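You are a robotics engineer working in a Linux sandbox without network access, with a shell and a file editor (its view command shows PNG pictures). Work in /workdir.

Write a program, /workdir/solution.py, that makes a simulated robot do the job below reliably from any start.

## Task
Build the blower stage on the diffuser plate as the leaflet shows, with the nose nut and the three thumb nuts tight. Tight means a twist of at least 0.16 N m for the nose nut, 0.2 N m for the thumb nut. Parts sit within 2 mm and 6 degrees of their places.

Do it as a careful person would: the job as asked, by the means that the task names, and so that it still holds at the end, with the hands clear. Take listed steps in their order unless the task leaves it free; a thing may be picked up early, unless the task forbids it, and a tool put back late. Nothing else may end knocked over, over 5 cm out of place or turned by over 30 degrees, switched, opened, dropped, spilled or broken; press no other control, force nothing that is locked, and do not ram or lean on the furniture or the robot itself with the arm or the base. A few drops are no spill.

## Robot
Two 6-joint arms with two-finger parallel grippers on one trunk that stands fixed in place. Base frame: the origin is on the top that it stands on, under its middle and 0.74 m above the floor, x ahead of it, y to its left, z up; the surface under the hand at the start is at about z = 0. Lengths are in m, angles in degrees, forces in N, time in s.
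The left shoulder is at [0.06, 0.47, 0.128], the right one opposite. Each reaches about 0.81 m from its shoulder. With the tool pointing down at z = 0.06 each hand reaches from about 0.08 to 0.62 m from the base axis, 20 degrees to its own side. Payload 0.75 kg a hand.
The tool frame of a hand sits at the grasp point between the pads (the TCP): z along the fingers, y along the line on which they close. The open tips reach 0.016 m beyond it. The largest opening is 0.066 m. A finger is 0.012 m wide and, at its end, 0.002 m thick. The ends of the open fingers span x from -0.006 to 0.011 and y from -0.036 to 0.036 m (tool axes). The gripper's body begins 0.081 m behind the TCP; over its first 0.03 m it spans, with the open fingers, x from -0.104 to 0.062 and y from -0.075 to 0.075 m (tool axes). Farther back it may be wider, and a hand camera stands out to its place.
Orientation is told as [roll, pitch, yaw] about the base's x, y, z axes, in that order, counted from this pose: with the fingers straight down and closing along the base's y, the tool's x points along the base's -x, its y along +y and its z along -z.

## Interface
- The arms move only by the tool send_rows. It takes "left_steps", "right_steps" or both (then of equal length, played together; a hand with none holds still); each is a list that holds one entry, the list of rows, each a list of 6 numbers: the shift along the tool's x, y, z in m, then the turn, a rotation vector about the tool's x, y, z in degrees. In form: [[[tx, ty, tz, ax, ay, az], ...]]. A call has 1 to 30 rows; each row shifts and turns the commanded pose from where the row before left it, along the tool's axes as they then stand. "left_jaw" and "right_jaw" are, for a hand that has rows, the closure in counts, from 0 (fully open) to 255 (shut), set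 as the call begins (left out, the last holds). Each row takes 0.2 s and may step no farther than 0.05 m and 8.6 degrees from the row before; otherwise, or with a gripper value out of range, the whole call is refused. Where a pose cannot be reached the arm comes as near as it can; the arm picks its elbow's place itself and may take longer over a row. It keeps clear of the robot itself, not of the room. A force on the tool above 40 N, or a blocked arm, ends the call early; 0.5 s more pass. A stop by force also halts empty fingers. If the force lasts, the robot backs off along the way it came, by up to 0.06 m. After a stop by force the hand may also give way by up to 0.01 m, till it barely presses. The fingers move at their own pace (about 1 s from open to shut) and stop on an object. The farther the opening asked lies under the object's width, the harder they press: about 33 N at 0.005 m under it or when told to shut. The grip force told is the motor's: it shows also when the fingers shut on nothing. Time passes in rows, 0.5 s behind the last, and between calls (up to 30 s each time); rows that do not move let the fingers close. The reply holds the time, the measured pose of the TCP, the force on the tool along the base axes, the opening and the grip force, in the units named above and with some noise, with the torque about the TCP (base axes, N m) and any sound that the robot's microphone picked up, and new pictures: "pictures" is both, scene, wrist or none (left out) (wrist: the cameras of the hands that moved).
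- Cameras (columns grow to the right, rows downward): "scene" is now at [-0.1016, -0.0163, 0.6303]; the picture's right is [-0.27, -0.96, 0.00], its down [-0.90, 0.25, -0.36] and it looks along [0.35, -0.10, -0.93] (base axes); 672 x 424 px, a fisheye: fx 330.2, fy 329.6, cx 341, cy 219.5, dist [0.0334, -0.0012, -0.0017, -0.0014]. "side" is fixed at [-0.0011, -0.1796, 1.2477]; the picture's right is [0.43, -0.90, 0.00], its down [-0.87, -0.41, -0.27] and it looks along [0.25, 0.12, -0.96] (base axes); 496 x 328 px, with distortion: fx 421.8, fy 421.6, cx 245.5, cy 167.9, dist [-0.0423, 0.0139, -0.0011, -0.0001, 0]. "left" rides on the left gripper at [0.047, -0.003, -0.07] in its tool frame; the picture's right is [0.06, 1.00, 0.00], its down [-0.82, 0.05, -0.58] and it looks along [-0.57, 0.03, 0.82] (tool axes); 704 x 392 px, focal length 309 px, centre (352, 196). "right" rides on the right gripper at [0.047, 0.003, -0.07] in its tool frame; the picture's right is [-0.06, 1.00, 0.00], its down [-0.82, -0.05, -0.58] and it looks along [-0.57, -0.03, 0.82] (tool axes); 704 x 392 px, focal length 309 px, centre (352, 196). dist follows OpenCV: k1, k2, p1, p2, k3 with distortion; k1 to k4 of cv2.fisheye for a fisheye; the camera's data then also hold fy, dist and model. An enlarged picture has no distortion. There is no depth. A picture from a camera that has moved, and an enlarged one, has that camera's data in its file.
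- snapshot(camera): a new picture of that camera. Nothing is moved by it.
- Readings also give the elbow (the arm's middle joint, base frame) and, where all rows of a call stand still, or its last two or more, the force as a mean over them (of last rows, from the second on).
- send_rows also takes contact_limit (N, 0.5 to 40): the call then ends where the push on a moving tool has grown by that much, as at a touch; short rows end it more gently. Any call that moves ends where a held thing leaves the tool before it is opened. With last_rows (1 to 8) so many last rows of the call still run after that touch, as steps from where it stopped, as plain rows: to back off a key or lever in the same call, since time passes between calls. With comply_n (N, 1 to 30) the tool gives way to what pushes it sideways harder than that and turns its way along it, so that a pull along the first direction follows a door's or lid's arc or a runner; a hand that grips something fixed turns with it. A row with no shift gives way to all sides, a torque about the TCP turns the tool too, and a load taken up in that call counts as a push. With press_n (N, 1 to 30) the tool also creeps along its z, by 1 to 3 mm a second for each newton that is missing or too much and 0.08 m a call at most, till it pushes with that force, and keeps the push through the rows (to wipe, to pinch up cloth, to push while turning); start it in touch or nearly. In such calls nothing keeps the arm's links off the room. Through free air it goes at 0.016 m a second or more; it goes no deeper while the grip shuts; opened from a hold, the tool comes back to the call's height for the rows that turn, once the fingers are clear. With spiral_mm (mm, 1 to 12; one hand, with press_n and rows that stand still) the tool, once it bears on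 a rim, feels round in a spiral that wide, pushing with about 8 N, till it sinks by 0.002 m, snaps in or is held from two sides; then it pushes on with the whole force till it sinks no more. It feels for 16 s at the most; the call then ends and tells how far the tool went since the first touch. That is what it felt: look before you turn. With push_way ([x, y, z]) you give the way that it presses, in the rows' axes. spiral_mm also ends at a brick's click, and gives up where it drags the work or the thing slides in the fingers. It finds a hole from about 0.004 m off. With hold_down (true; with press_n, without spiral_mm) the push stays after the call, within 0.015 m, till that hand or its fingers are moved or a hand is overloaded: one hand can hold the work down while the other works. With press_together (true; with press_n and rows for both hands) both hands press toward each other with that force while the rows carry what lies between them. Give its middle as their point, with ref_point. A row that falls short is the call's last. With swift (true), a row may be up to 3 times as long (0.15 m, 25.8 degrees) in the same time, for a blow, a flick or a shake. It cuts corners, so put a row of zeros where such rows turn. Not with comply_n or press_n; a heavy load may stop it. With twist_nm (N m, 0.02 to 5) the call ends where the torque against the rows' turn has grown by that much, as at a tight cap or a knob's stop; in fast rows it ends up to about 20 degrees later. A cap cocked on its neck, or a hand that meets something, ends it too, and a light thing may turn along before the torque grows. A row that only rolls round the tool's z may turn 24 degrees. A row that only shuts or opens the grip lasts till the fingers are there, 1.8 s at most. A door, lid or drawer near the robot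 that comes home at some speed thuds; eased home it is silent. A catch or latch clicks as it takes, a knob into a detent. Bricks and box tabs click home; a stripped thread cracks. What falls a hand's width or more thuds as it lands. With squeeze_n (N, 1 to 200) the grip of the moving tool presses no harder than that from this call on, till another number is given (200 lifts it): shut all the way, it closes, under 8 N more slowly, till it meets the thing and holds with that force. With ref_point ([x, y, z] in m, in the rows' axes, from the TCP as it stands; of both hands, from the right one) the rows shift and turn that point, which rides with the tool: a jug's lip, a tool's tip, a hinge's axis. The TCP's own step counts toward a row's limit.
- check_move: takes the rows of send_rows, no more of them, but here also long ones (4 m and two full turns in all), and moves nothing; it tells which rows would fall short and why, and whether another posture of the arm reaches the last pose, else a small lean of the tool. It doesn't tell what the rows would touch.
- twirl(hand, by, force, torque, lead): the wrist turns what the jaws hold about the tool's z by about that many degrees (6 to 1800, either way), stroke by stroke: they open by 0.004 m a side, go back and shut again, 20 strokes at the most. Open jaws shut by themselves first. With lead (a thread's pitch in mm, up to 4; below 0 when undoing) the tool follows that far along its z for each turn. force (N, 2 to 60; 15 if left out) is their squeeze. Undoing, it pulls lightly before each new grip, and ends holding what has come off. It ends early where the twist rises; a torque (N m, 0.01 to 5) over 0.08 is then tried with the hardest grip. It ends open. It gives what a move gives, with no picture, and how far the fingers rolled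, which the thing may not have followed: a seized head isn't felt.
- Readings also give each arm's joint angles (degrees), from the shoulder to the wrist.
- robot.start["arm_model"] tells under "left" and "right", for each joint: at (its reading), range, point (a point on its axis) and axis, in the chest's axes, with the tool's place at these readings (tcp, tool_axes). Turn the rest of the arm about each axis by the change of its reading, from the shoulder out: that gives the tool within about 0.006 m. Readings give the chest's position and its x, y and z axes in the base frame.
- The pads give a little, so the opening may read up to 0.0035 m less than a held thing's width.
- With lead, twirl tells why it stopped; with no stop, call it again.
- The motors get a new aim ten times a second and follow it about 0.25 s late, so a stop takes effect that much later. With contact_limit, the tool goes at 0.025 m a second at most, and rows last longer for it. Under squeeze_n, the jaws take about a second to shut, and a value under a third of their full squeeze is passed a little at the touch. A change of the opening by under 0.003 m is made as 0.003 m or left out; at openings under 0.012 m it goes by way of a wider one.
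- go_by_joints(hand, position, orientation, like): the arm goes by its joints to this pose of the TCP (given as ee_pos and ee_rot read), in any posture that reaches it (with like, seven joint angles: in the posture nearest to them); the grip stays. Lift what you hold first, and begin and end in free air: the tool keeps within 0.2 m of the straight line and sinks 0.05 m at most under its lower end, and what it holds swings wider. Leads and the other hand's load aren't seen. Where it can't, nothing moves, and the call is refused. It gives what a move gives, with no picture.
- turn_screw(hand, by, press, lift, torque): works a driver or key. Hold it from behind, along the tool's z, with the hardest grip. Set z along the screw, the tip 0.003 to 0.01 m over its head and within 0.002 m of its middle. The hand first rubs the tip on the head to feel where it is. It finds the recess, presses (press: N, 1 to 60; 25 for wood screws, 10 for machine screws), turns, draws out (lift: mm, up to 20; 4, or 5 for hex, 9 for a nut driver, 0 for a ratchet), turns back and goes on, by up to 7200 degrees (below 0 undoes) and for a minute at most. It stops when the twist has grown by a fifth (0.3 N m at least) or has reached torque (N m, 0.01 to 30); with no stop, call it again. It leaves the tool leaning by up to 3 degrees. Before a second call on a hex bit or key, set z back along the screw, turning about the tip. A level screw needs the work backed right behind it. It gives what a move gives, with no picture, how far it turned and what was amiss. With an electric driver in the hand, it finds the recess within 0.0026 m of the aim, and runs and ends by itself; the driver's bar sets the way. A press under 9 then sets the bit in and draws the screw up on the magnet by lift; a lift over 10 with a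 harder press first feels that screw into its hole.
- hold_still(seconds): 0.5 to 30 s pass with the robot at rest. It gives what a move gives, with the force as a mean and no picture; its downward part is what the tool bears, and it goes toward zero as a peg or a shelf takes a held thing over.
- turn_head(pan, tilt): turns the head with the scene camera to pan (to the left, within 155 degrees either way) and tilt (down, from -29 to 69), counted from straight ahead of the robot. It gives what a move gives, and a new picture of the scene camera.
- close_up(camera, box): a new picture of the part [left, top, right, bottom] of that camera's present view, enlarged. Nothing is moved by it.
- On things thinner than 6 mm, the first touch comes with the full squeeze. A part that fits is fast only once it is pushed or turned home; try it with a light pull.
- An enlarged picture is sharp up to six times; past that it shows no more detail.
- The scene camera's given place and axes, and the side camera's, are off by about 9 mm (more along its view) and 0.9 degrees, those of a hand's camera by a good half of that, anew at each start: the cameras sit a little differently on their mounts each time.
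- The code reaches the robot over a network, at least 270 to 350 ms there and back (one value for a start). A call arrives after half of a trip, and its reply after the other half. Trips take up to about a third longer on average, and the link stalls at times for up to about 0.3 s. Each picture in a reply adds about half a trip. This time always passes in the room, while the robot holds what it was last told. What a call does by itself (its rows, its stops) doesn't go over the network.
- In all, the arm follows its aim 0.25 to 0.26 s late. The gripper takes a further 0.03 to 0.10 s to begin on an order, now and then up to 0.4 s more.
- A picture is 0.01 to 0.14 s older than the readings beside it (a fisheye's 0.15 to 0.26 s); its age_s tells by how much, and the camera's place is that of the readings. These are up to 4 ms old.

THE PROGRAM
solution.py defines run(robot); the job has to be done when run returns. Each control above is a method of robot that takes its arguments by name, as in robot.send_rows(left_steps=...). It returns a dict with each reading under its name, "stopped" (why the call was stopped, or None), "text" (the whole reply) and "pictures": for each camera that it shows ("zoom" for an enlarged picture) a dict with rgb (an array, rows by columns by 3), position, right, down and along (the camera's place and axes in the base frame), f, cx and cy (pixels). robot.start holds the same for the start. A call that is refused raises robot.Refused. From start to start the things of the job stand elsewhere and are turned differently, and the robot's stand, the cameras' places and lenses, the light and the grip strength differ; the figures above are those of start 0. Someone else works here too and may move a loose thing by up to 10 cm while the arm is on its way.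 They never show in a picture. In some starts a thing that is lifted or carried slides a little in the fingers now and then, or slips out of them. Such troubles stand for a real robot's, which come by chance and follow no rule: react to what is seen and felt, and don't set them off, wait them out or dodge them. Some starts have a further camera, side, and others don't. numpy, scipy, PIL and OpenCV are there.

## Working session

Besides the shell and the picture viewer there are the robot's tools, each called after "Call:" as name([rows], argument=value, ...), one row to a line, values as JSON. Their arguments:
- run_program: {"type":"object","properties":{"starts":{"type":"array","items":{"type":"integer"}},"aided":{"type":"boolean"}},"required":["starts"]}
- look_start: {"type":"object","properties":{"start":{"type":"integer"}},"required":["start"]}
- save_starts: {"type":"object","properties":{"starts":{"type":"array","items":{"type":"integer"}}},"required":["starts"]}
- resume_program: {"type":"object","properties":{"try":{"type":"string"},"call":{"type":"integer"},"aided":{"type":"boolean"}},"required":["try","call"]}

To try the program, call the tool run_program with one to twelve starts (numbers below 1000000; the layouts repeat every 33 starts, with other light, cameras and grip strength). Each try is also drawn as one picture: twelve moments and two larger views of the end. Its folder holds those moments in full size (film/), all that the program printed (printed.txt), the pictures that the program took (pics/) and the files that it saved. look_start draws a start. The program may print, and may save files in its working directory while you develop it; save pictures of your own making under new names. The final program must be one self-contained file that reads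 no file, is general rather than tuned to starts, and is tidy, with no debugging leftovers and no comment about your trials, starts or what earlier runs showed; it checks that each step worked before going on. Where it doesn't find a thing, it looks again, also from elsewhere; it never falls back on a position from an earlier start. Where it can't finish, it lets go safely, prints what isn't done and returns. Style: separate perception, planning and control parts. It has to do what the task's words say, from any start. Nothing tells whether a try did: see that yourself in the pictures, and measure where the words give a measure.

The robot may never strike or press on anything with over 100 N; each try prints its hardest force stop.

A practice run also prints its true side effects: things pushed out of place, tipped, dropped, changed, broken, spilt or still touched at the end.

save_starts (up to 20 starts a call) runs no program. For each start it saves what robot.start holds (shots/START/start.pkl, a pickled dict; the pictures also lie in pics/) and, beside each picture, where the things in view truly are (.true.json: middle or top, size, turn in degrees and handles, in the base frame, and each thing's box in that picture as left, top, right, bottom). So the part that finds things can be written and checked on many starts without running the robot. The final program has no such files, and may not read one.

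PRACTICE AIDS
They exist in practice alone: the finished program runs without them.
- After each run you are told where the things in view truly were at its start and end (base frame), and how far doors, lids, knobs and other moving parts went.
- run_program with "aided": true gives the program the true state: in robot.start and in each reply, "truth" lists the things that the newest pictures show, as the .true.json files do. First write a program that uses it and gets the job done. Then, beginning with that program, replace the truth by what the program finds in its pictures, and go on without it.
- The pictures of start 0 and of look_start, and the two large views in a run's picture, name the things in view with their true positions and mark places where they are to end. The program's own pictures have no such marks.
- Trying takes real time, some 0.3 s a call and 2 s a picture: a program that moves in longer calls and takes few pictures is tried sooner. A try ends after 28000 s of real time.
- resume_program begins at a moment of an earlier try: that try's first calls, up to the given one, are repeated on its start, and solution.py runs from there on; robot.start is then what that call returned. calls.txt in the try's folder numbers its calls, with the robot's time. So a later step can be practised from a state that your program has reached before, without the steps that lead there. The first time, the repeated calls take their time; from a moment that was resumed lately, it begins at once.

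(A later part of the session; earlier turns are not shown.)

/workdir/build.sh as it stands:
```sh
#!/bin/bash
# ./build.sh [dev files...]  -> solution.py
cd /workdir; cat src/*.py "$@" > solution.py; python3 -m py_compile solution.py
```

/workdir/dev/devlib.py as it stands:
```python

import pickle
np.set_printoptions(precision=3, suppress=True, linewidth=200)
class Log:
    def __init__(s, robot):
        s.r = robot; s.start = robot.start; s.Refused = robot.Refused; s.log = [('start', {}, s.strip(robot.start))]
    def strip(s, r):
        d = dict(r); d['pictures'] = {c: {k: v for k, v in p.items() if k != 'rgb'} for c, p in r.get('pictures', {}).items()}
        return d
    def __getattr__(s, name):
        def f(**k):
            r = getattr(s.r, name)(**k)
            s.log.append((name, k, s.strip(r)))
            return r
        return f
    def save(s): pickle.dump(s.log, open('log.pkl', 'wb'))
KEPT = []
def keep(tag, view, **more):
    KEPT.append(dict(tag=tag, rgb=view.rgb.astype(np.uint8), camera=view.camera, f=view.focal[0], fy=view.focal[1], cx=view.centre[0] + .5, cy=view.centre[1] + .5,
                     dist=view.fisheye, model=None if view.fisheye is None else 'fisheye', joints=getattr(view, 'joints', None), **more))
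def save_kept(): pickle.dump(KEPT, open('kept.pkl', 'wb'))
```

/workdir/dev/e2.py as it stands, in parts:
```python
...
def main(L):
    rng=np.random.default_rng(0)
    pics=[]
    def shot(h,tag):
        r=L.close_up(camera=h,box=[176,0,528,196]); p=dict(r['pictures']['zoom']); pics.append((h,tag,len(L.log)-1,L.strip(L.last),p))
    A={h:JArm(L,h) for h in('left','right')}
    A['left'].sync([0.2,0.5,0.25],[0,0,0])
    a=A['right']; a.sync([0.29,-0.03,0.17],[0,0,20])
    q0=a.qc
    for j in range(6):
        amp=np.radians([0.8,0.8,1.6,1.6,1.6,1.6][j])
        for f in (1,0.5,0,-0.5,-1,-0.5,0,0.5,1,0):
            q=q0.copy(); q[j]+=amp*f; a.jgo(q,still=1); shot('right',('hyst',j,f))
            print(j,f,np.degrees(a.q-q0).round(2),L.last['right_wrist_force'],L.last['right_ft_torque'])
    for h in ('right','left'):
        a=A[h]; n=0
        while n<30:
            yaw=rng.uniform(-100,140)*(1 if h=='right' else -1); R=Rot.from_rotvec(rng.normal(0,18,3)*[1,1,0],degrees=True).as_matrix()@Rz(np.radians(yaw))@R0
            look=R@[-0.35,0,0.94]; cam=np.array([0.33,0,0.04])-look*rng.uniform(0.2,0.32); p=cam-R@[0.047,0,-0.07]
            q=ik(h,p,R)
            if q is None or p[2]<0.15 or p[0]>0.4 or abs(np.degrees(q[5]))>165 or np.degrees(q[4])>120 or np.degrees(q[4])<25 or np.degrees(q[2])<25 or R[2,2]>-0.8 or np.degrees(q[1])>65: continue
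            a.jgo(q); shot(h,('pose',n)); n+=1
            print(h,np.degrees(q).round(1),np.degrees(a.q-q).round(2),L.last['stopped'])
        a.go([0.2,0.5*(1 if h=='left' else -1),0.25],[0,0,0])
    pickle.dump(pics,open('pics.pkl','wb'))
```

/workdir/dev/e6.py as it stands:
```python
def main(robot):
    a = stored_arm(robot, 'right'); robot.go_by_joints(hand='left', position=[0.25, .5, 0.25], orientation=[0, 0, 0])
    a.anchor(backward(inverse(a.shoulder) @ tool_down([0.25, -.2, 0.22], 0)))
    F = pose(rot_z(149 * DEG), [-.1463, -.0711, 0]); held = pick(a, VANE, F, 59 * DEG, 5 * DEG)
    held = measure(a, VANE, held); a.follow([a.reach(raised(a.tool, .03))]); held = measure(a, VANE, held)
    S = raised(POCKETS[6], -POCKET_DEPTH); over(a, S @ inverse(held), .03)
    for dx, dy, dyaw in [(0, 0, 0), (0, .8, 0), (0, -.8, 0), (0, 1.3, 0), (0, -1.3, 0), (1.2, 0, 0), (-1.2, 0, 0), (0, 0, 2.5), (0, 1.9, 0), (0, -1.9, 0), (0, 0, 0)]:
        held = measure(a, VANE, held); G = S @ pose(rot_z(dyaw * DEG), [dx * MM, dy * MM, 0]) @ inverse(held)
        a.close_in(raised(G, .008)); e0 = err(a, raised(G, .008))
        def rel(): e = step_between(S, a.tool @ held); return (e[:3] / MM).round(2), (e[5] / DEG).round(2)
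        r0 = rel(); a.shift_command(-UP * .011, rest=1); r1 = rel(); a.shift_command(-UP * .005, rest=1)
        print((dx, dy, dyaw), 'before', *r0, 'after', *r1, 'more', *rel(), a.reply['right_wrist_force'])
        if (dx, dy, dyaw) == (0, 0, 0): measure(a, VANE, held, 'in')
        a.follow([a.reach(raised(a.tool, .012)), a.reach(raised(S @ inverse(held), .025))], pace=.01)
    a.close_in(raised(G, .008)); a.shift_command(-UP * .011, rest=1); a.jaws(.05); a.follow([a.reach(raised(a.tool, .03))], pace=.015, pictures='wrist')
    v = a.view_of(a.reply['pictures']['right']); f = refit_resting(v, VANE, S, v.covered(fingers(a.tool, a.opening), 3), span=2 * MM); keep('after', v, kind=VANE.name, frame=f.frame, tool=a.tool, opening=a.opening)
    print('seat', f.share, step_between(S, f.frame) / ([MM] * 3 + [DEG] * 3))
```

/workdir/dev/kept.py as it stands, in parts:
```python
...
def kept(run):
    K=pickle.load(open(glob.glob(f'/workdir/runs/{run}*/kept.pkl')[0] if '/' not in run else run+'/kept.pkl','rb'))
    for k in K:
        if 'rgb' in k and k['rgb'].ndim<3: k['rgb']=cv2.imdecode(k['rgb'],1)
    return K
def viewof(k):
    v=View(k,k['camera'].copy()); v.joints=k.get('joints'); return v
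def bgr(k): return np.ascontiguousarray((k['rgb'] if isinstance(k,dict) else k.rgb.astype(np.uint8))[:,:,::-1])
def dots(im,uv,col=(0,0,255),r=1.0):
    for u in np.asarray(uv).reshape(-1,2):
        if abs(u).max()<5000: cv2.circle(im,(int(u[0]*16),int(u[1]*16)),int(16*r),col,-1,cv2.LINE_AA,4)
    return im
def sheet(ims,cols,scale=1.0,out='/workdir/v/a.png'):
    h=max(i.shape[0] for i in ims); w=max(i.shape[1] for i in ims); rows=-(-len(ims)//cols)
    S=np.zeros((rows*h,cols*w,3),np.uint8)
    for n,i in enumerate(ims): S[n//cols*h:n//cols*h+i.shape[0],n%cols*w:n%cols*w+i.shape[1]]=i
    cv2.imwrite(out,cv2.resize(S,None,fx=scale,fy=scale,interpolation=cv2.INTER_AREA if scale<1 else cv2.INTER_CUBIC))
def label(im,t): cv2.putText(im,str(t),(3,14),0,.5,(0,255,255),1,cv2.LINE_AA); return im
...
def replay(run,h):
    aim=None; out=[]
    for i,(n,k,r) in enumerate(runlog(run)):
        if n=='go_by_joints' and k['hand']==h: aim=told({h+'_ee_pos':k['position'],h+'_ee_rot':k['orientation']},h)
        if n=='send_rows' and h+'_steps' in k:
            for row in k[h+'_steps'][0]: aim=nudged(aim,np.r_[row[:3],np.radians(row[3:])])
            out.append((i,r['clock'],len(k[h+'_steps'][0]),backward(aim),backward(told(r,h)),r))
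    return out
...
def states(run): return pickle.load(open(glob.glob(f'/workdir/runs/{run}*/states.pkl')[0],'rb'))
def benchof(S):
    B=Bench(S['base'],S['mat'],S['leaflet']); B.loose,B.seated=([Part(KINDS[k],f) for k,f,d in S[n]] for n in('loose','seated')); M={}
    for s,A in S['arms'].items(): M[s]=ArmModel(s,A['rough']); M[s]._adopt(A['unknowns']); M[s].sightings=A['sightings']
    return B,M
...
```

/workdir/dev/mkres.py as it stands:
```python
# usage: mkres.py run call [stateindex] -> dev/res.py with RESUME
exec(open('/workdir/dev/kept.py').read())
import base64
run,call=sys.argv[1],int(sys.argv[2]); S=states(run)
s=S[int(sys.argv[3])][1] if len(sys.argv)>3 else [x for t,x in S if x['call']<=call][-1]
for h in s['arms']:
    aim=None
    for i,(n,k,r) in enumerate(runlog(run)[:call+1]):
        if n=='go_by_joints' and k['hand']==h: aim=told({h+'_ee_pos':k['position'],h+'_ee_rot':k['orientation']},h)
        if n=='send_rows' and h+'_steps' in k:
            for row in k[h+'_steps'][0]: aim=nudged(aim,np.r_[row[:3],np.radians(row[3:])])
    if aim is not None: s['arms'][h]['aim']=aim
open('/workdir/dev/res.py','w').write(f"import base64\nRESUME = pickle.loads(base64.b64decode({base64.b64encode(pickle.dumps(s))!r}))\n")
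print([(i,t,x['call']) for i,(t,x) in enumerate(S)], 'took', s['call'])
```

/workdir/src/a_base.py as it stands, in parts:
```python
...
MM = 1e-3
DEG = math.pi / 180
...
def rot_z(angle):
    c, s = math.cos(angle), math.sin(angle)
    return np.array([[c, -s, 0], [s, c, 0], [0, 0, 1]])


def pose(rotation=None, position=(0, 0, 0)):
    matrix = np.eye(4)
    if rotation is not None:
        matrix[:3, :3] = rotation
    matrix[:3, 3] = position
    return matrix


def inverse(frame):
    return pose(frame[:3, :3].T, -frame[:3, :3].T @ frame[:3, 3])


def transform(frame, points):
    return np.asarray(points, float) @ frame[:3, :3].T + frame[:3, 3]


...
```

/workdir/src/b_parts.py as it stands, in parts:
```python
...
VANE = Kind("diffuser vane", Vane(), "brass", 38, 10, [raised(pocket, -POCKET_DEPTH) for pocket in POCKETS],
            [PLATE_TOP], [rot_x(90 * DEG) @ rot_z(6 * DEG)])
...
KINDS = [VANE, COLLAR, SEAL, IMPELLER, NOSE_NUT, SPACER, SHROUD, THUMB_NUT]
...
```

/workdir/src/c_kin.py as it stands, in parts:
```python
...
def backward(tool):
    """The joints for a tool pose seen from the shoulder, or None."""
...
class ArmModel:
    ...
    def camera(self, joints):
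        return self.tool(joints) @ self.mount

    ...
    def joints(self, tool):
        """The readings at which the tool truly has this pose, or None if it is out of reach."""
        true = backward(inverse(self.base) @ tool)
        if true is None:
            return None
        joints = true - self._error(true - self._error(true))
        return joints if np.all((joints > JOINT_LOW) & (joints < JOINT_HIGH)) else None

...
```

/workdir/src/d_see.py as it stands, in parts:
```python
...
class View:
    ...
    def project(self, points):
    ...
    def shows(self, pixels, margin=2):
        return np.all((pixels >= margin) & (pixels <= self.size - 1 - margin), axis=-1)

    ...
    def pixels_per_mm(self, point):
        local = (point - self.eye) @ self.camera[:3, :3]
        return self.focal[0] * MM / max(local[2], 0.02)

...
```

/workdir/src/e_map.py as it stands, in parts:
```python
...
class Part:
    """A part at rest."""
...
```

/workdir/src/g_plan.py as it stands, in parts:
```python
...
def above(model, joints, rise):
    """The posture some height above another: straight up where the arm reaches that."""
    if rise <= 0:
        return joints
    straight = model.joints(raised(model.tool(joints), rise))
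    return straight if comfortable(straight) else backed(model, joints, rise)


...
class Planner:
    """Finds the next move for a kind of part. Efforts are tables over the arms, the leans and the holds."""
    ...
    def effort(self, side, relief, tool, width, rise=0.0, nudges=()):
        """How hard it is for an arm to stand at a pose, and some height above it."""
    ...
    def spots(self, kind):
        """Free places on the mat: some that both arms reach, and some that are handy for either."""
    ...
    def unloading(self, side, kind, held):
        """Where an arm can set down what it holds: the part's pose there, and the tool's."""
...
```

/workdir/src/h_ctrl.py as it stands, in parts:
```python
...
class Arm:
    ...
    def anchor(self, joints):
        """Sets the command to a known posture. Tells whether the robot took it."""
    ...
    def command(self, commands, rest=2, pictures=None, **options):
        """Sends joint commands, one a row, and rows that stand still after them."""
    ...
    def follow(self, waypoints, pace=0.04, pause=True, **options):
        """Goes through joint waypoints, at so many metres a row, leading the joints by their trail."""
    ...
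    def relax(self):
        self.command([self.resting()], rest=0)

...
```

```bash
cd /workdir && grep -n "inlet shroud" runs/032_start39/lines.txt | cut -c1-150 | head -30; awk '/MOVE.*inlet shroud/{f=1} f' runs/032_start39/lines.txt | head -60 | cut -c1-170
```

```text
1:    79 #21   id blue 1.1 [  94. -358.] ('inlet shroud', 0) v 14
203:  1089 #663 MOVE 21 inlet shroud right lean 0 spin 30 w 54 from [ 115. -361.] to [ 0.  0. 66.] cost 0.1
210:  1117 #680 TROUBLE the inlet shroud stuck on its way down
211:  1130 #687 MOVE 22 inlet shroud right lean 0 spin 90 w 54 from [  96. -283.] to [ 0.  0. 66.] cost 0.1
218:  1155 #703 TROUBLE the inlet shroud stuck on its way down
219:  1167 #710 MOVE 23 inlet shroud right lean 0 spin 90 w 54 from [  94. -282.] to [ 0.  0. 66.] cost 0.3
226:  1196 #728 TROUBLE the inlet shroud stuck on its way down
227:  1213 #736 MOVE 24 inlet shroud right lean 0 spin 30 w 54 from [  94. -283.] to [ 0.  0. 66.] cost 0.3
234:  1240 #752 TROUBLE the inlet shroud stuck on its way down
235:  1255 #759 MOVE 25 inlet shroud right lean 12 spin 30 w 54 from [  95. -282.] to [ 0.  0. 66.] cost 0.6
242:  1280 #777 TROUBLE the inlet shroud stuck on its way down
243:  1293 #784 MOVE 26 inlet shroud right lean -12 spin 30 w 54 from [ 140. -371.] to [ 0.  0. 66.] cost 0.7
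251:  1328 #811 TROUBLE the inlet shroud stuck on its way down
252:  1342 #820 MOVE 27 inlet shroud right lean -12 spin 330 w 54 from [-174.  229.] to [ 0.  0. 66.] cost 0.8
257:  1376 #843 MOVE 28 inlet shroud right lean 12 spin 90 w 54 from [-173.  226.] to [ 0.  0. 66.] cost 0.8
  1089 #663 MOVE 21 inlet shroud right lean 0 spin 30 w 54 from [ 115. -361.] to [ 0.  0. 66.] cost 0.1
  1095 #665   confirm 0.78 [ 0.3  0.5  0.1 -0.1  0.2  0.1] v 125
  1105 #673   picked 54.6
  1110 #674   sight False False False
  1110 #675   held 0.63 [ 0.1  0.   0.1 -0.2  0.  -0. ] v 127
  1114 #678   sink [-0.  -0.   3.8] -> [-0.3 -0.1 -8.6 -1.1  0.6 -0.1] aim -6.5
  1117 #680   sink [ -0.4  -0.5 -19.6] -> [ -0.1  -0.2 -19.4  -0.1   0.3  -0. ] aim -26.5
  1117 #680 TROUBLE the inlet shroud stuck on its way down
  1130 #687 MOVE 22 inlet shroud right lean 0 spin 90 w 54 from [  96. -283.] to [ 0.  0. 66.] cost 0.1
  1134 #689   confirm 0.78 [-0.5 -0.   0.5 -0.2  0.1 -0.3] v 128
  1142 #695   picked 54.6
  1147 #696   sight False False False
  1147 #697   held 0.7 [-0.2 -0.7  0.3 -0.2  0.2  0.1] v 130
  1152 #701   sink [-0.4  0.2  3.4] -> [-0.7 -0.7 -9.6 -0.9  0.8 -0.1] aim -6.5
  1155 #703   sink [ -0.3  -1.5 -19.6] -> [ -0.1  -1.1 -19.4  -0.4   0.   -0.2] aim -26.5
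  1155 #703 TROUBLE the inlet shroud stuck on its way down
  1167 #710 MOVE 23 inlet shroud right lean 0 spin 90 w 54 from [  94. -282.] to [ 0.  0. 66.] cost 0.3
  1170 #712   confirm 0.76 [-0.   0.3  0.5 -0.2  0.1  0. ] v 131
  1180 #720   picked 54.6
  1190 #722   sight False False False
  1190 #723   held 0.71 [-0.2 -0.7  0.4 -0.2  0.2  0.1] v 133
  1194 #726   sink [-0.2 -0.2  2.2] -> [ 0.6  0.1 -8.1  0.2 -0.5  0.1] aim -6.5
  1196 #728   sink [ -0.    0.4 -20.1] -> [  0.2   0.2 -20.5   0.   -0.1   0. ] aim -26.5
  1196 #728 TROUBLE the inlet shroud stuck on its way down
  1213 #736 MOVE 24 inlet shroud right lean 0 spin 30 w 54 from [  94. -283.] to [ 0.  0. 66.] cost 0.3
  1217 #738   confirm 0.77 [ 0.3  0.9  0.6 -0.1  0.1  0. ] v 134
  1227 #745   picked 54.6
  1234 #746   sight False False False
  1234 #747   held 0.72 [ 0.1  0.   0.4 -0.2  0.1 -0. ] v 136
  1238 #750   sink [-0.2 -0.3  4.3] -> [-0.5  0.7 -7.5  0.1  0.5  0.2] aim -6.5
  1240 #752   sink [ -0.6   0.2 -19.4] -> [ -0.5   0.3 -19.5   0.2   0.2   0.1] aim -26.5
  1240 #752 TROUBLE the inlet shroud stuck on its way down
  1255 #759 MOVE 25 inlet shroud right lean 12 spin 30 w 54 from [  95. -282.] to [ 0.  0. 66.] cost 0.6
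  1258 #761   confirm 0.76 [-0.   0.1  0.5 -0.   0.  -0.1] v 137
  1267 #768   picked 54.6
  1272 #769   sight False False False
  1272 #770   held 0.75 [-0.2 -0.1 -0.1 -0.2  0.1  0. ] v 139
  1278 #775   sink [0.3 0.9 3.4] -> [ -0.1  -0.4 -10.2  -1.4   0.7   0.3] aim -6.5
  1280 #777   sink [ -0.8  -0.4 -19.8] -> [ -0.8  -0.4 -19.8  -0.2   0.2   0.2] aim -26.5
  1280 #777 TROUBLE the inlet shroud stuck on its way down
  1293 #784 MOVE 26 inlet shroud right lean -12 spin 30 w 54 from [ 140. -371.] to [ 0.  0. 66.] cost 0.7
  1296 #786   id grey 2.6 [ 110. -471.] None v 140
  1296 #786   confirm 0.73 [-1.1 -0.4  0.5 -0.2  0.2 -6.6] v 140
  1304 #792   picked 54.6
  1310 #793   sight False False False
  1310 #794   held 0.43 [-1.6 -0.8  1.2 -1.   2.3  0.2] v 142
  1326 #809   sink [-0.5 -0.   1.4] -> [-1.3 -1.  -7.7 -0.3  0.7  0.4] aim -6.5
  1328 #811   sink [ -1.   -1.1 -19.4] -> [ -1.   -1.1 -19.4  -0.2  -0.1   0.1] aim -26.5
  1328 #811 TROUBLE the inlet shroud stuck on its way down
  1342 #820 MOVE 27 inlet shroud right lean -12 spin 330 w 54 from [-174.  229.] to [ 0.  0. 66.] cost 0.8
  1346 #822   confirm 0.74 [ 1.7  1.  -0.1  0.2  0.2 -0.1] v 143
  1353 #826   picked 54.6
  1357 #829 TROUBLE the right arm was stopped: stopped in row 4 (right hand): the force on the tool passed its limit at 40 N (the readings are from after the stop); the c
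  1363 #834 TROUBLE the right arm was stopped: stopped in row 4 (right hand): the force on the tool passed its limit at 40 N (the readings are from after the stop); the c
  1376 #843 MOVE 28 inlet shroud right lean 12 spin 90 w 54 from [-173.  226.] to [ 0.  0. 66.] cost 0.8
  1382 #846   confirm 0.7 [-0.3  0.1 -0.  -0.1  0.1  0.7] v 144
  1390 #851   picked 54.6
  1399 #853   sight False False False
  1399 #854   held 0.76 [-0.2 -0.2  0.2 -0.4  0.2  0. ] v 146
  1402 #856   sink [0.6 0.4 1.5] -> [  0.3  -0.2 -10.2  -0.9   1.2  -0.1] aim -6.5
```

```bash
cd /workdir && cat > /tmp/u.py <<'E'
exec(open('/workdir/dev/kept.py').read())
S=states('032_start40'); print(len(S)); s=S[-1][1]; B,M=benchof(s); K=kept('032_start40')
k=K[-1]; kind,held=KINDS[k['load'][0]],k['load'][1]; print(held)
B.loose=[Part(KINDS[a],f) for a,f,d in k['loose']]
P=Planner(B,M,[]); sp=P.spots(kind); print(np.array(sp)*1000, M['right'].base[:3,3])
fr,tool=P.unloading('right',kind,held); print(fr,tool,M['right'].joints(tool))
for spot in sp:
    print(spot.round(3),[round(P.effort('right',P.relief,pose(rot_z(y*DEG),spot)@inverse(held),kind.width),1) for y in range(0,360,30)])
E
python3 /tmp/u.py
```

```text
14
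[[-0.002  1.    -0.011  0.004]
 [ 1.     0.002 -0.005  0.001]
 [-0.004 -0.011 -1.     0.016]
 [ 0.     0.     0.     1.   ]]
[[-219.071   91.713    0.   ]
 [-174.015   76.882    0.   ]
 [-233.901   46.657    0.   ]
 [-188.845   31.826    0.   ]
 [ -99.353  167.163    0.   ]
 [ -54.353  167.332    0.   ]
 [-233.676  -13.343    0.   ]
 [-129.522  212.05     0.   ]
 [ -69.522  212.275    0.   ]
 [ -24.635  242.444    0.   ]
 [  20.252  272.613    0.   ]
 [  81.885 -162.159    0.   ]
 [-188.564  -43.174    0.   ]
 [ 112.054 -207.046    0.   ]] [-0.252 -0.372  0.128]
[[ 1.     0.     0.    -0.219]
 [ 0.     1.     0.     0.092]
 [ 0.     0.     1.     0.   ]
 [ 0.     0.     0.     1.   ]] [[-0.002  1.    -0.004 -0.22 ]
 [ 1.     0.002 -0.011  0.088]
 [-0.011 -0.005 -1.     0.016]
 [ 0.     0.     0.     1.   ]] None
[-0.219  0.092  0.   ] [inf, inf, inf, inf, inf, inf, inf, inf, inf, inf, inf, inf]
[-0.174  0.077  0.   ] [inf, inf, inf, inf, inf, inf, inf, inf, inf, inf, inf, inf]
[-0.234  0.047  0.   ] [inf, inf, inf, inf, inf, inf, inf, inf, inf, inf, inf, inf]
[-0.189  0.032  0.   ] [inf, inf, inf, inf, inf, inf, inf, inf, inf, inf, inf, inf]
[-0.099  0.167  0.   ] [inf, inf, inf, inf, inf, inf, inf, inf, inf, inf, inf, inf]
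[-0.054  0.167  0.   ] [inf, inf, inf, inf, inf, inf, inf, inf, inf, inf, inf, inf]
[-0.234 -0.013  0.   ] [inf, inf, inf, inf, inf, inf, inf, inf, inf, inf, inf, inf]
[-0.13   0.212  0.   ] [inf, inf, inf, inf, inf, inf, inf, inf, inf, inf, inf, inf]
[-0.07   0.212  0.   ] [inf, inf, inf, inf, inf, inf, inf, inf, inf, inf, inf, inf]
[-0.025  0.242  0.   ] [inf, inf, inf, inf, inf, inf, inf, inf, inf, inf, inf, inf]
[0.02  0.273 0.   ] [inf, inf, inf, inf, inf, inf, inf, inf, inf, inf, inf, inf]
[ 0.082 -0.162  0.   ] [inf, inf, inf, inf, inf, inf, inf, inf, inf, inf, inf, inf]
[-0.189 -0.043  0.   ] [inf, inf, inf, inf, inf, inf, inf, inf, inf, inf, inf, inf]
[ 0.112 -0.207  0.   ] [inf, inf, inf, inf, inf, inf, inf, inf, inf, inf, inf, inf]
```

```bash
cd /workdir && grep -B2 "seated" runs/032_start39/lines.txt | cut -c1-130 | grep -v "^--" | grep -v "^ *r " | awk 'NR%1==0' | grep -E "seated|aim -(9|[1-9][0-9])" ; cat > /tmp/u.py <<'E'
exec(open('/workdir/dev/kept.py').read())
S=states('032_start40'); B,M=benchof(S[-1][1])
for i,t,n,qc,q,r in replay('032_start40','right'):
    if 405<i<416: print(i,t,n,np.degrees(qc).round(2),np.degrees(q-qc).round(2),(M['right'].tool(q)[:3,3]*1000).round(1),r['right_wrist_force'])
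S=states('032_start39'); B,M=benchof(S[-1][1])
for i,t,n,qc,q,r in replay('032_start39','right'):
    if 674<i<682 or 697<i<705 or 854<i<862: print(i,t,n,np.degrees(qc).round(2),np.degrees(q-qc).round(2),(M['right'].tool(q)[:3,3]*1000).round(1),r['right_wrist_force'],r['right_ft_torque'])
E
python3 /tmp/u.py
```

```text
   177 #80   sink [-0.3 -1.1 -5.2] -> [-0.2 -1.  -5.2 -0.5 -0.3 -0.3] aim -9.0
   181 #83   seated True 0.77 [-0.5 -0.2 -0.1  0.  -0.   0.1] v 46
   215 #103   sink [-0.1 -0.6 -5.2] -> [-0.3 -0.2 -5.2 -0.8 -0.1 -0.4] aim -9.0
   219 #106   seated True 0.69 [-0.5  0.1 -0.   0.  -0.  -0.2] v 50
   246 #122   sink [ 0.6 -0.2 -5.2] -> [ 0.4 -0.1 -5.5 -0.2 -0.7 -0.2] aim -9.0
   250 #125   seated True 0.5 [ 0.3  0.9 -0.   0.  -0.  -0.1] v 54
   279 #139   sink [-0.5  0.1 -5.5] -> [-0.4  0.1 -5.6  0.3 -0.   0.1] aim -9.0
   283 #142   seated True 0.66 [ 0.2  0.2 -0.1 -0.  -0.   0.1] v 58
   347 #190   sink [-0.7 -1.  -5.8] -> [-0.  -0.4 -6.   0.1 -0.   0. ] aim -9.0
   351 #193   seated True 0.67 [-0.   0.8 -0.   0.  -0.  -0. ] v 65
   396 #224   sink [-0.1  1.  -5. ] -> [-0.1  0.5 -5.5 -0.1  0.   0.2] aim -9.0
   401 #227   seated True 0.65 [-0.7 -0.4 -0.   0.  -0.   0.1] v 69
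   427 #245   sink [ 0.3 -0.5 -5.7] -> [ 0.5 -0.2 -5.7 -0.  -0.  -0.3] aim -9.0
   431 #248   seated True 0.79 [ 0.4 -0.   0.   0.  -0.   0.7] v 73
   496 #281   sink [ 0.9 -0.6 -5.5] -> [ 0.9 -0.5 -5.5 -0.9 -0.5  0.2] aim -9.0
   500 #284   seated True 0.73 [ 0.3 -0.2 -0.1  0.   0.   0.3] v 78
   581 #333   sink [-0.7 -0.8 -5.3] -> [-0.5 -0.7 -5.3 -0.4 -0.3 -0.2] aim -9.0
   586 #336   seated True 0.66 [-0.3  0.   0.   0.  -0.   0.1] v 85
   628 #362   sink [ -0.7  -1.1 -65.2] -> [  0.1  -1.1 -66.5  -0.2   0.1  -0.1] aim -69.9
   633 #365   seated True 0.72 [ 0.7  0.6  0.1  0.  -0.  -0. ] v 89
   682 #404   seated True 0.77 [ 0.5 -0.   0.  -0.  -0.  -0. ] v 93
   735 #439   sink [ -0.3  -1.1 -56.7] -> [  0.4  -0.6 -56.4  -0.4   0.1   0.2] aim -59.7
   740 #442   seated True 0.6 [ 0.6 -0.2  0.3 -0.1 -0.   2.2] v 97
   939 #560   seated True 0.67 [-0.1 -0.1 -0.2 -0.  -0.   0.3] v 107
  1000 #606   sink [  0.8  -1.3 -35.1] -> [  0.8  -1.1 -39.1  -0.4  -0.3   0.1] aim -42.5
  1004 #609   seated True 0.67 [-0.  -0.4 -0.1  0.  -0.   0. ] v 115
  1039 #630   sink [  0.4  -0.3 -31.3] -> [  0.2  -0.3 -39.9  -0.8  -0.4   0.1] aim -42.5
  1043 #633   seated True 0.61 [ 0.4 -0.1 -0.2  0.  -0.   0.1] v 119
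  1084 #660   sink [ -0.2  -0.5 -35.6] -> [ -0.4  -0.3 -39.2   0.4   0.5  -0.2] aim -42.5
  1089 #663   seated True 0.67 [ 0.2  0.2 -0.1 -0.  -0.  -0. ] v 124
  1405 #858   sink [  0.3  -0.4 -22.6] -> [  0.3  -0.6 -23.   -0.7   0.2  -0.3] aim -26.5
  1409 #861   seated True 0.71 [ 0.6  0.4  0.2 -0.2  0.  -0.2] v 147
  1558 #946   seated True 0.7 [-0.   0.1  0.2 -0.  -0.  -0. ] v 153
  1696 #1020   seated True 0.69 [ 0.   0.2  0.2 -0.  -0.  -0. ] v 157
  1847 #1106   seated True 0.76 [ 0.1  0.1  0.  -0.   0.  -0. ] v 163
407 684.7 1 [ -9.08 -32.52 115.4    0.22  96.51  -8.71] [ 0.82  0.78  0.71 -0.25 -0.68  0.65] [ -60.4 -395.4  244.4] [2.1, -0.1, 1.2]
408 690.9 27 [70.59 50.72 36.19 -2.26 91.05 67.01] [-0.08  2.84  0.76  0.04 -0.45  0.02] [-53.7 167.8  56.5] [6.1, 18.5, 0.9]
409 692.4 2 [70.22 53.76 41.54 -1.82 85.28 66.06] [ 0.26 -0.38  2.05 -0.23 -0.84  0.46] [-55.2 164.5  23.8] [1.5, 4.2, 2.0]
410 693.4 1 [70.48 51.82 43.12 -2.47 83.14 66.52] [-0.03  1.58  0.9   0.01 -0.21  0.07] [-52.4 167.1  21.3] [3.3, 9.7, 0.7]
411 694.3 1 [70.45 51.87 43.51 -2.46 82.95 66.58] [-0.    1.52  1.39  0.03 -0.98  0.03] [-52.6 166.8  16.9] [4.4, 12.2, 0.5]
412 696.2 1 [70.45 51.87 43.51 -2.46 82.95 66.58] [ 0.01  1.45  1.63 -0.05 -0.97  0.07] [-52.8 165.9  16.3] [-2.4, -2.6, -0.4]
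413 697.4 2 [70.45 49.52 41.   -2.46 86.12 66.4 ] [ 0.01  3.09  1.33 -0.08 -0.76  0.09] [-52.3 166.8  38. ] [-1.3, -0.5, -4.5]
414 704.2 30 [  61.91   11.13   99.51   -1.32   67.65 -101.26] [ 0.12  0.47  0.13 -0.33 -0.41  0.29] [-59.  -15.1 102.3] [0.0, 0.5, 2.4]
415 705.6 3 [  61.91   12.62  101.71   -1.3    63.97 -101.3 ] [ 0.01  0.63  0.14 -0.26 -0.69  0.08] [-58.3 -15.   80.1] [0.1, 1.6, 2.4]
676 1112.1 2 [55.62 19.2  80.42 -0.72 80.44 25.35] [0.05 0.54 0.38 0.01 0.11 0.04] [  2.5   2.  136.4] [-4.1, -4.1, -3.1] [-0.01, 0.06, -0.01]
677 1113.1 1 [55.68 18.52 80.34 -1.08 80.55 25.39] [-0.06  1.3   0.3   0.23  0.28 -0.04] [  3.2   1.3 136.7] [-2.7, -4.0, -5.1] [-0.02, 0.02, 0.01]
678 1114.5 3 [55.62 20.97 80.16 -0.85 80.83 25.36] [ 0.04  0.42  0.48 -0.03 -0.23  0.03] [  3.5   2.1 124.3] [-0.2, -0.8, -2.0] [-0.07, 0.05, -0.04]
679 1115.9 3 [55.39 18.63 83.73 -0.47 76.76 24.87] [ 0.01  2.45 -0.47  0.05  0.63  0.02] [  3.3   1.  113.3] [5.4, 9.0, 0.9] [-0.31, 0.13, 0.03]
680 1117.1 2 [55.4  21.78 82.82 -0.42 77.37 24.88] [ 0.02 -0.72  0.43 -0.05 -0.04  0.03] [  3.5   1.2 113.5] [-6.8, -8.7, 8.2] [0.19, -0.09, 0.04]
681 1118.0 1 [55.4  21.78 82.82 -0.42 77.37 24.88] [ 0.02 -0.72  0.43 -0.05 -0.04  0.03] [  3.5   1.2 113.5] [-7.7, -8.7, 7.7] [0.2, -0.1, 0.01]
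698 1149.2 2 [ 56.    19.08  80.62  -0.52  80.32 -34.72] [ 0.02  0.48  0.44 -0.03  0.02  0.04] [ -0.4   3.5 136.5] [-2.2, -2.5, -3.5] [0.09, -0.04, -0.03]
699 1150.2 1 [ 56.03  18.34  80.59  -0.55  79.81 -34.67] [-0.01  1.23  0.5   0.    0.48 -0.01] [ -0.4   3.5 136.2] [-2.0, -2.5, -4.1] [-0.01, 0.02, -0.03]
700 1151.2 1 [ 56.02  18.34  80.6   -0.55  79.69 -34.68] [-0.02  1.23  0.51  0.09  0.29 -0.14] [  0.1   4.4 136.3] [0.0, 0.5, -2.9] [-0.19, 0.09, 0.01]
701 1152.4 2 [ 55.99  20.66  80.62  -0.47  80.   -34.83] [ 0.02  0.51  0.55 -0.08 -0.16  0.15] [  0.4   4.5 123.2] [-1.5, -3.9, -2.8] [0.09, -0.11, 0.02]
702 1153.8 3 [ 56.22  18.55  83.86  -0.92  76.3  -34.42] [-0.11  2.28 -0.22 -0.01  0.54  0.05] [  0.2   3.3 113.3] [5.7, 8.0, 2.4] [-0.23, 0.21, -0.04]
703 1155.0 2 [ 56.1   21.55  83.17  -0.93  76.84 -34.38] [ 0.01 -0.65  0.31  0.    0.08  0.02] [  0.4   3.7 113.5] [-4.3, -6.3, 8.3] [0.0, 0.07, 0.02]
704 1156.0 1 [ 56.1   21.55  83.17  -0.93  76.84 -34.38] [ 0.   -0.64  0.3  -0.    0.09 -0.09] [  0.5   3.7 113.5] [-3.6, -6.6, 8.9] [-0.08, 0.11, 0.04]
855 1401.2 2 [ 58.64  26.87  68.81  -6.58  94.27 -31.13] [-0.01  0.74  0.49  0.13 -0.11  0.04] [  1.4   6.8 134.9] [-5.2, -7.8, -5.5] [0.05, 0.05, -0.02]
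856 1402.4 2 [ 58.63  28.43  68.83  -6.45  94.15 -31.09] [-0.01  0.69  0.42 -0.01 -0.05 -0.22] [  1.7   7.  123.1] [-3.1, -4.0, -1.7] [-0.16, 0.1, 0.03]
857 1403.8 3 [ 59.1   25.71  72.72  -7.18  90.24 -30.37] [-0.18  3.16 -0.7   0.18  0.68  0.  ] [  0.9   6.7 110.8] [5.7, 10.1, -0.8] [-0.09, -0.01, 0.0]
858 1404.8 1 [ 58.92  29.18  71.52  -7.    90.93 -30.37] [ 0.04 -0.31  0.58 -0.13 -0.06  0.06] [  0.9   6.5 110.3] [-3.3, -3.8, 8.3] [-0.06, -0.26, 0.04]
859 1405.8 1 [ 58.96  27.54  71.64  -7.12  90.86 -30.32] [ 0.    1.35  0.43 -0.01  0.02  0.  ] [  0.9   6.6 110.3] [-1.8, -1.2, -3.1] [0.09, -0.19, 0.07]
860 1407.0 1 [ 58.96  27.54  71.64  -7.12  90.86 -30.32] [-0.03  1.29  0.49  0.04 -0.08 -0.02] [  1.    6.6 110.5] [-0.9, -1.0, -1.2] [0.04, 0.0, 0.0]
861 1408.8 5 [ 59.65  29.31  61.36  -6.83  99.93 -30.98] [-0.07  0.28  0.6  -0.28 -0.1   0.02] [  1.4  17.7 156.6] [-4.6, -10.4, -3.7] [0.18, -0.16, 0.01]
```

```bash
cd /workdir && cp -r src bak/src_032 && python3 dev/mkres.py 032_start39 680 | tail -c 100 && cat > dev/m_x.py <<'E'
def main(j):
    a = j.arms['right']
    def st(t): print(t, round(ROBOT.clock(), 1), np.degrees(a.joints - backward(a.aim)).round(2), (a.tool[:3, 3] / MM).round(1), a.reply['right_wrist_force'])
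    st('start')
    for size in (0.5, 1.0, 1.5):
        c = backward(a.aim)
        for ang in np.arange(0, 360, 45) * DEG:
            a.command([c + np.array([0, 0, 0, math.cos(ang), math.sin(ang), 0]) * size * DEG], rest=0); st(f'w{size} {ang / DEG:.0f}')
        a.command([c], rest=0)
        if a.tool[2, 3] < 0.1115: break
    a.relax(); st('relaxed')
    print(a.anchor(backward(a.aim))); st('anchored in contact')
    a.follow([above(a.model, a.joints, 45 * MM)], 0.015); st('up')
    for _ in range(2):
        print(a.anchor(backward(a.aim))); st('anchored free')
    a.relax(); st('relaxed')
    for _ in range(2):
        print(a.anchor(backward(a.aim))); st('anchored free')
    for d in (0.4, -0.4, 0.3):
        print(a.anchor(backward(a.aim) + [0, 0, 0, 0, d * DEG, 0])); st('step')
    print(a.reply['text'][-400:])
E
./build.sh dev/devlib.py dev/res.py dev/wrap.py dev/m_x.py
```

```text
et shroud', 843), (29, 'thumb nut', 861), (30, 'thumb nut', 946), (31, 'thumb nut', 1020)] took 663
```

Call:
resume_program(try="032_start39", call=680)

```text
start 39: the program ran to its end; ended at 1157 s after 39 calls; force stops 0; side effects: stage shroud is still touched; picture: runs/033_start39/film.png
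truly, at the start (base frame, m): diffuser vane middle [0.467, 0.082, 0.011], turned 160.0 degrees; diffuser vane middle [0.469, 0.198, 0.011], turned 151.0 degrees; diffuser vane middle [0.298, 0.288, 0.011], turned 111.0 degrees; diffuser vane middle [0.288, 0.088, 0.011], turned -104.0 degrees; diffuser vane middle [0.438, 0.42, 0.011], turned 32.0 degrees; diffuser vane middle [0.286, 0.149, 0.011], turned -82.0 degrees; diffuser vane middle [0.167, 0.055, 0.011], turned -80.0 degrees; diffuser vane middle [0.479, -0.13, 0.011], turned 156.0 degrees; diffuser vane middle [0.242, 0.051, 0.011], turned -74.0 degrees; shaft collar middle [0.287, 0.209, 0.005], turned -8.0 degrees; labyrinth seal middle [0.41, 0.093, 0.006], turned 5.0 degrees; stage impeller middle [0.41, 0.3, 0.023], turned -129.0 degrees; inlet shroud middle [0.437, -0.459, 0.023], turned -83.0 degrees; spacer sleeve middle [0.451, -0.188, 0.008], turned 33.0 degrees; spacer sleeve middle [0.405, -0.249, 0.008], turned -74.0 degrees; spacer sleeve middle [0.158, -0.561, 0.008], turned 24.0 degrees
truly, at the end (base frame, m): diffuser vane middle [0.278, -0.151, 0.055], turned -65.0 degrees; diffuser vane middle [0.282, -0.047, 0.055], turned 175.0 degrees; diffuser vane middle [0.37, -0.103, 0.055], turned 55.0 degrees; diffuser vane middle [0.323, -0.041, 0.057], turned 136.0 degrees; diffuser vane middle [0.253, -0.119, 0.055], turned -105.0 degrees; diffuser vane middle [0.254, -0.077, 0.055], turned -144.0 degrees; diffuser vane middle [0.318, -0.16, 0.055], turned -25.0 degrees; diffuser vane middle [0.358, -0.063, 0.055], turned 95.0 degrees; diffuser vane middle [0.354, -0.141, 0.055], turned 15.0 degrees; shaft collar middle [0.31, -0.1, 0.041], turned -126.0 degrees; labyrinth seal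 middle [0.31, -0.1, 0.038], turned -25.0 degrees; stage impeller middle [0.31, -0.1, 0.069], turned 110.0 degrees; inlet shroud middle [0.324, -0.099, 0.134], turned -90.0 degrees; spacer sleeve middle [0.263, -0.018, 0.058], turned -25.0 degrees; spacer sleeve middle [0.263, -0.182, 0.058], turned -134.0 degrees; spacer sleeve middle [0.404, -0.1, 0.058], turned 83.0 degrees
.0 225 1133.4 [ 0.25 -0.5   0.12  0.29  1.14  0.44] [  2.8   1.3 113.2] [-3.8, -4.7, 15.7]
w1.0 270 1134.4 [ 0.19 -0.45  0.22 -0.41  1.07  0.38] [  3.6   1.7 112.4] [-3.5, -5.7, 16.2]
w1.0 315 1135.4 [-0.05 -0.44  0.25 -0.66  0.75  0.04] [  4.    1.5 112.2] [-2.9, -6.0, 13.2]
w1.5 0 1137.4 [-0.19 -0.46  0.28 -1.14 -0.02 -0.07] [  4.    1.5 112.2] [3.1, -0.6, 13.6]
w1.5 45 1138.4 [-0.24 -0.41  0.23 -0.48 -0.84 -0.18] [  3.3   1.2 112.1] [2.0, 0.0, 8.8]
w1.5 90 1139.4 [-0.19 -0.29  0.03  0.43 -0.81 -0.1 ] [  3.    0.6 112. ] [0.5, -0.6, 2.8]
w1.5 135 1140.5 [ 0.18 -0.19 -0.09  0.76 -0.21  0.33] [  2.6   0.8 112. ] [-1.8, 1.0, 8.3]
w1.5 180 1141.5 [ 0.32 -0.17 -0.16  0.88  0.69  0.14] [  3.1   1.5 112.1] [-3.6, 0.2, 12.0]
w1.5 225 1142.5 [ 0.32 -0.16 -0.05  0.4   1.32  0.16] [  3.7   2.3 111.5] [-5.2, -4.1, 14.4]
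w1.5 270 1143.5 [ 0.2  -0.2   0.01 -0.47  1.65  0.1 ] [  4.    2.2 111.4] [-6.0, -10.6, 11.7]
w1.5 315 1144.5 [-0.1  -0.2   0.04 -0.94  1.24 -0.23] [  4.2   1.8 111.3] [-4.7, -12.7, 10.3]
relaxed 1146.5 [ 0.01  1.23  0.47  0.   -0.    0.01] [  4.2   1.8 111.2] [-0.3, -0.9, -1.4]
True
anchored in contact 1147.5 [ 0.01  1.23  0.47  0.   -0.    0.01] [  4.2   1.8 111.2] [2.7, 4.0, 1.8]
up 1149.2 [ 0.04  3.12  0.71 -0.15 -0.05  0.21] [  5.4   3.  152. ] [1.0, 0.3, -8.2]
True
anchored free 1150.2 [ 0.01  3.03  0.77 -0.1  -0.15  0.17] [  5.5   3.  152.4] [0.0, 0.2, -9.0]
True
anchored free 1151.2 [ 0.03  2.97  0.77 -0.14 -0.18  0.2 ] [  5.5   3.1 152.9] [1.0, 0.9, -7.6]
relaxed 1152.2 [0.03 1.34 0.22 0.   0.15 0.02] [  5.6   3.7 153.4] [1.2, 2.0, -1.9]
True
anchored free 1153.2 [0.02 1.32 0.26 0.   0.13 0.02] [  5.6   3.6 153.3] [0.3, 1.4, -1.7]
True
anchored free 1154.2 [0.02 1.33 0.3  0.   0.09 0.02] [  5.6   3.6 153.1] [0.6, 1.6, -2.2]
True
step 1155.2 [ 0.03  1.37  0.25 -0.18 -0.22  0.04] [  6.    3.2 153. ] [1.1, 0.6, -2.7]
True
step 1156.2 [ 0.03  1.35  0.31 -0.18  0.14  0.04] [  5.9   3.1 152.9] [1.5, 0.8, -2.3]
True
step 1157.3 [ 0.04  1.32  0.4  -0.18 -0.23  0.05] [  5.8   3.  152.6] [2.9, 4.8, -1.3]
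3183, -0.1, 0.1519]
right_ee_rot: [-1.6, 1.9, 30.2]
right_wrist_force: [2.9, 4.8, -1.3]
right_ft_torque: [-0.18, 0.07, 0.03]
right_opening: 0.0546
right_grasp_force: 32.6
right_joint angles: [55.3, 20.7, 0.0, 76.3, -0.6, 85.5, 25.1]
right_elbow: [0.152, -0.3369, 0.3878]
chest position: [0.0001, 0.0, 0.128]
chest axes: [[1.0, 0.0, 0.0], [0.0, 1.0, 0.0], [0.0, 0.0, 1.0]]
head pan, tilt: [-0.1, 62.0]
clock 1157.3 calls 40 pics 0 real 113 cpu 1 seated 16
```

```bash
cd /workdir && grep -n -E "MOVE.*vane|seated" runs/032_start39/lines.txt | head -30 | cut -c1-140; cat > /tmp/u.py <<'E'
exec(open('/workdir/dev/kept.py').read())
K=kept('032_start39'); seat=min(VANE.seats,key=lambda s:np.linalg.norm(s[:2,3]-[.013,.059]))
ims=[]
for i,k in enumerate(K[:126]):
    if i<44: continue
    v=viewof(k); p=v.project(seat[:3,3]+[0,0,.015]); s=v.pixels_per_mm(seat[:3,3])
    if v.shows(p,30) and s>1.5 and ((seat[:3,3]-v.eye)@v.camera[:3,2])>0:
        h=32*s; A=np.array([[100/h,0,100-p[0]*100/h],[0,100/h,100-p[1]*100/h]])
        im=cv2.warpAffine(bgr(v),A,(200,200),flags=cv2.INTER_CUBIC)
        top=transform(seat,VANE.shape.hull[-4:]); dots(im,v.project(top)@A[:,:2].T+A[:,2],(0,0,255),1.5)
        ims.append(label(im,i))
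print(len(ims)); sheet(ims[:28],7,1)
E
python3 /tmp/u.py
```

```text
22:   129 #50 MOVE 1 diffuser vane right lean 0 spin 90 w 38 from [-143.  154.] to [  8. -60.  44.] cost 0.0
33:   181 #83   seated True 0.77 [-0.5 -0.2 -0.1  0.  -0.   0.1] v 46
34:   181 #83 MOVE 2 diffuser vane left lean 0 spin 90 w 38 from [158. 297.] to [-28.  53.  44.] cost 0.0
41:   219 #106   seated True 0.69 [-0.5  0.1 -0.   0.  -0.  -0.2] v 50
42:   219 #106 MOVE 3 diffuser vane left lean -3 spin 90 w 38 from [-22. 187.] to [13. 59. 44.] cost 0.2
49:   250 #125   seated True 0.5 [ 0.3  0.9 -0.   0.  -0.  -0.1] v 54
50:   250 #125 MOVE 4 diffuser vane right lean 0 spin 270 w 38 from [169. -30.] to [48. 37. 44.] cost 2.0
57:   283 #142   seated True 0.66 [ 0.2  0.2 -0.1 -0.  -0.   0.1] v 58
58:   283 #142 MOVE 5 diffuser vane left lean 22 spin 270 w 38 from [126. 519.] to [-58. -18.  44.] cost 2.4
71:   351 #193   seated True 0.67 [-0.   0.8 -0.   0.  -0.  -0. ] v 65
72:   351 #193 MOVE 6 diffuser vane left lean -26 spin 270 w 38 from [-13. 388.] to [60. -2. 44.] cost 3.1
79:   401 #227   seated True 0.65 [-0.7 -0.4 -0.   0.  -0.   0.1] v 69
80:   401 #227 MOVE 7 diffuser vane left lean -7 spin 90 w 38 from [-25. 248.] to [-56.  23.  44.] cost 3.2
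87:   431 #248   seated True 0.79 [ 0.4 -0.   0.   0.  -0.   0.7] v 73
88:   431 #248 MOVE 8 diffuser vane left lean 0 spin 180 w 10 from [156. 183.] to [-158.    4.    0.] cost 7.0
91:   457 #261 MOVE 9 diffuser vane right lean 0 spin 90 w 38 from [-161.    5.] to [-32. -51.  44.] cost 3.0
98:   500 #284   seated True 0.73 [ 0.3 -0.2 -0.1  0.   0.   0.3] v 78
99:   500 #284 MOVE 10 diffuser vane left lean 0 spin 0 w 10 from [-69. 150.] to [-158.    4.    0.] cost 7.0
102:   531 #300 MOVE 11 diffuser vane right lean 0 spin 90 w 38 from [-159.    0.] to [ 45. -41.  44.] cost 3.0
113:   586 #336   seated True 0.66 [-0.3  0.   0.   0.  -0.   0.1] v 85
121:   633 #365   seated True 0.72 [ 0.7  0.6  0.1  0.  -0.  -0. ] v 89
130:   682 #404   seated True 0.77 [ 0.5 -0.   0.  -0.  -0.  -0. ] v 93
138:   740 #442   seated True 0.6 [ 0.6 -0.2  0.3 -0.1 -0.   2.2] v 97
166:   939 #560   seated True 0.67 [-0.1 -0.1 -0.2 -0.  -0.   0.3] v 107
182:  1004 #609   seated True 0.67 [-0.  -0.4 -0.1  0.  -0.   0. ] v 115
190:  1043 #633   seated True 0.61 [ 0.4 -0.1 -0.2  0.  -0.   0.1] v 119
202:  1089 #663   seated True 0.67 [ 0.2  0.2 -0.1 -0.  -0.  -0. ] v 124
264:  1409 #861   seated True 0.71 [ 0.6  0.4  0.2 -0.2  0.  -0.2] v 147
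283:  1558 #946   seated True 0.7 [-0.   0.1  0.2 -0.  -0.  -0. ] v 153
299:  1696 #1020   seated True 0.69 [ 0.   0.2  0.2 -0.  -0.  -0. ] v 157
16
```

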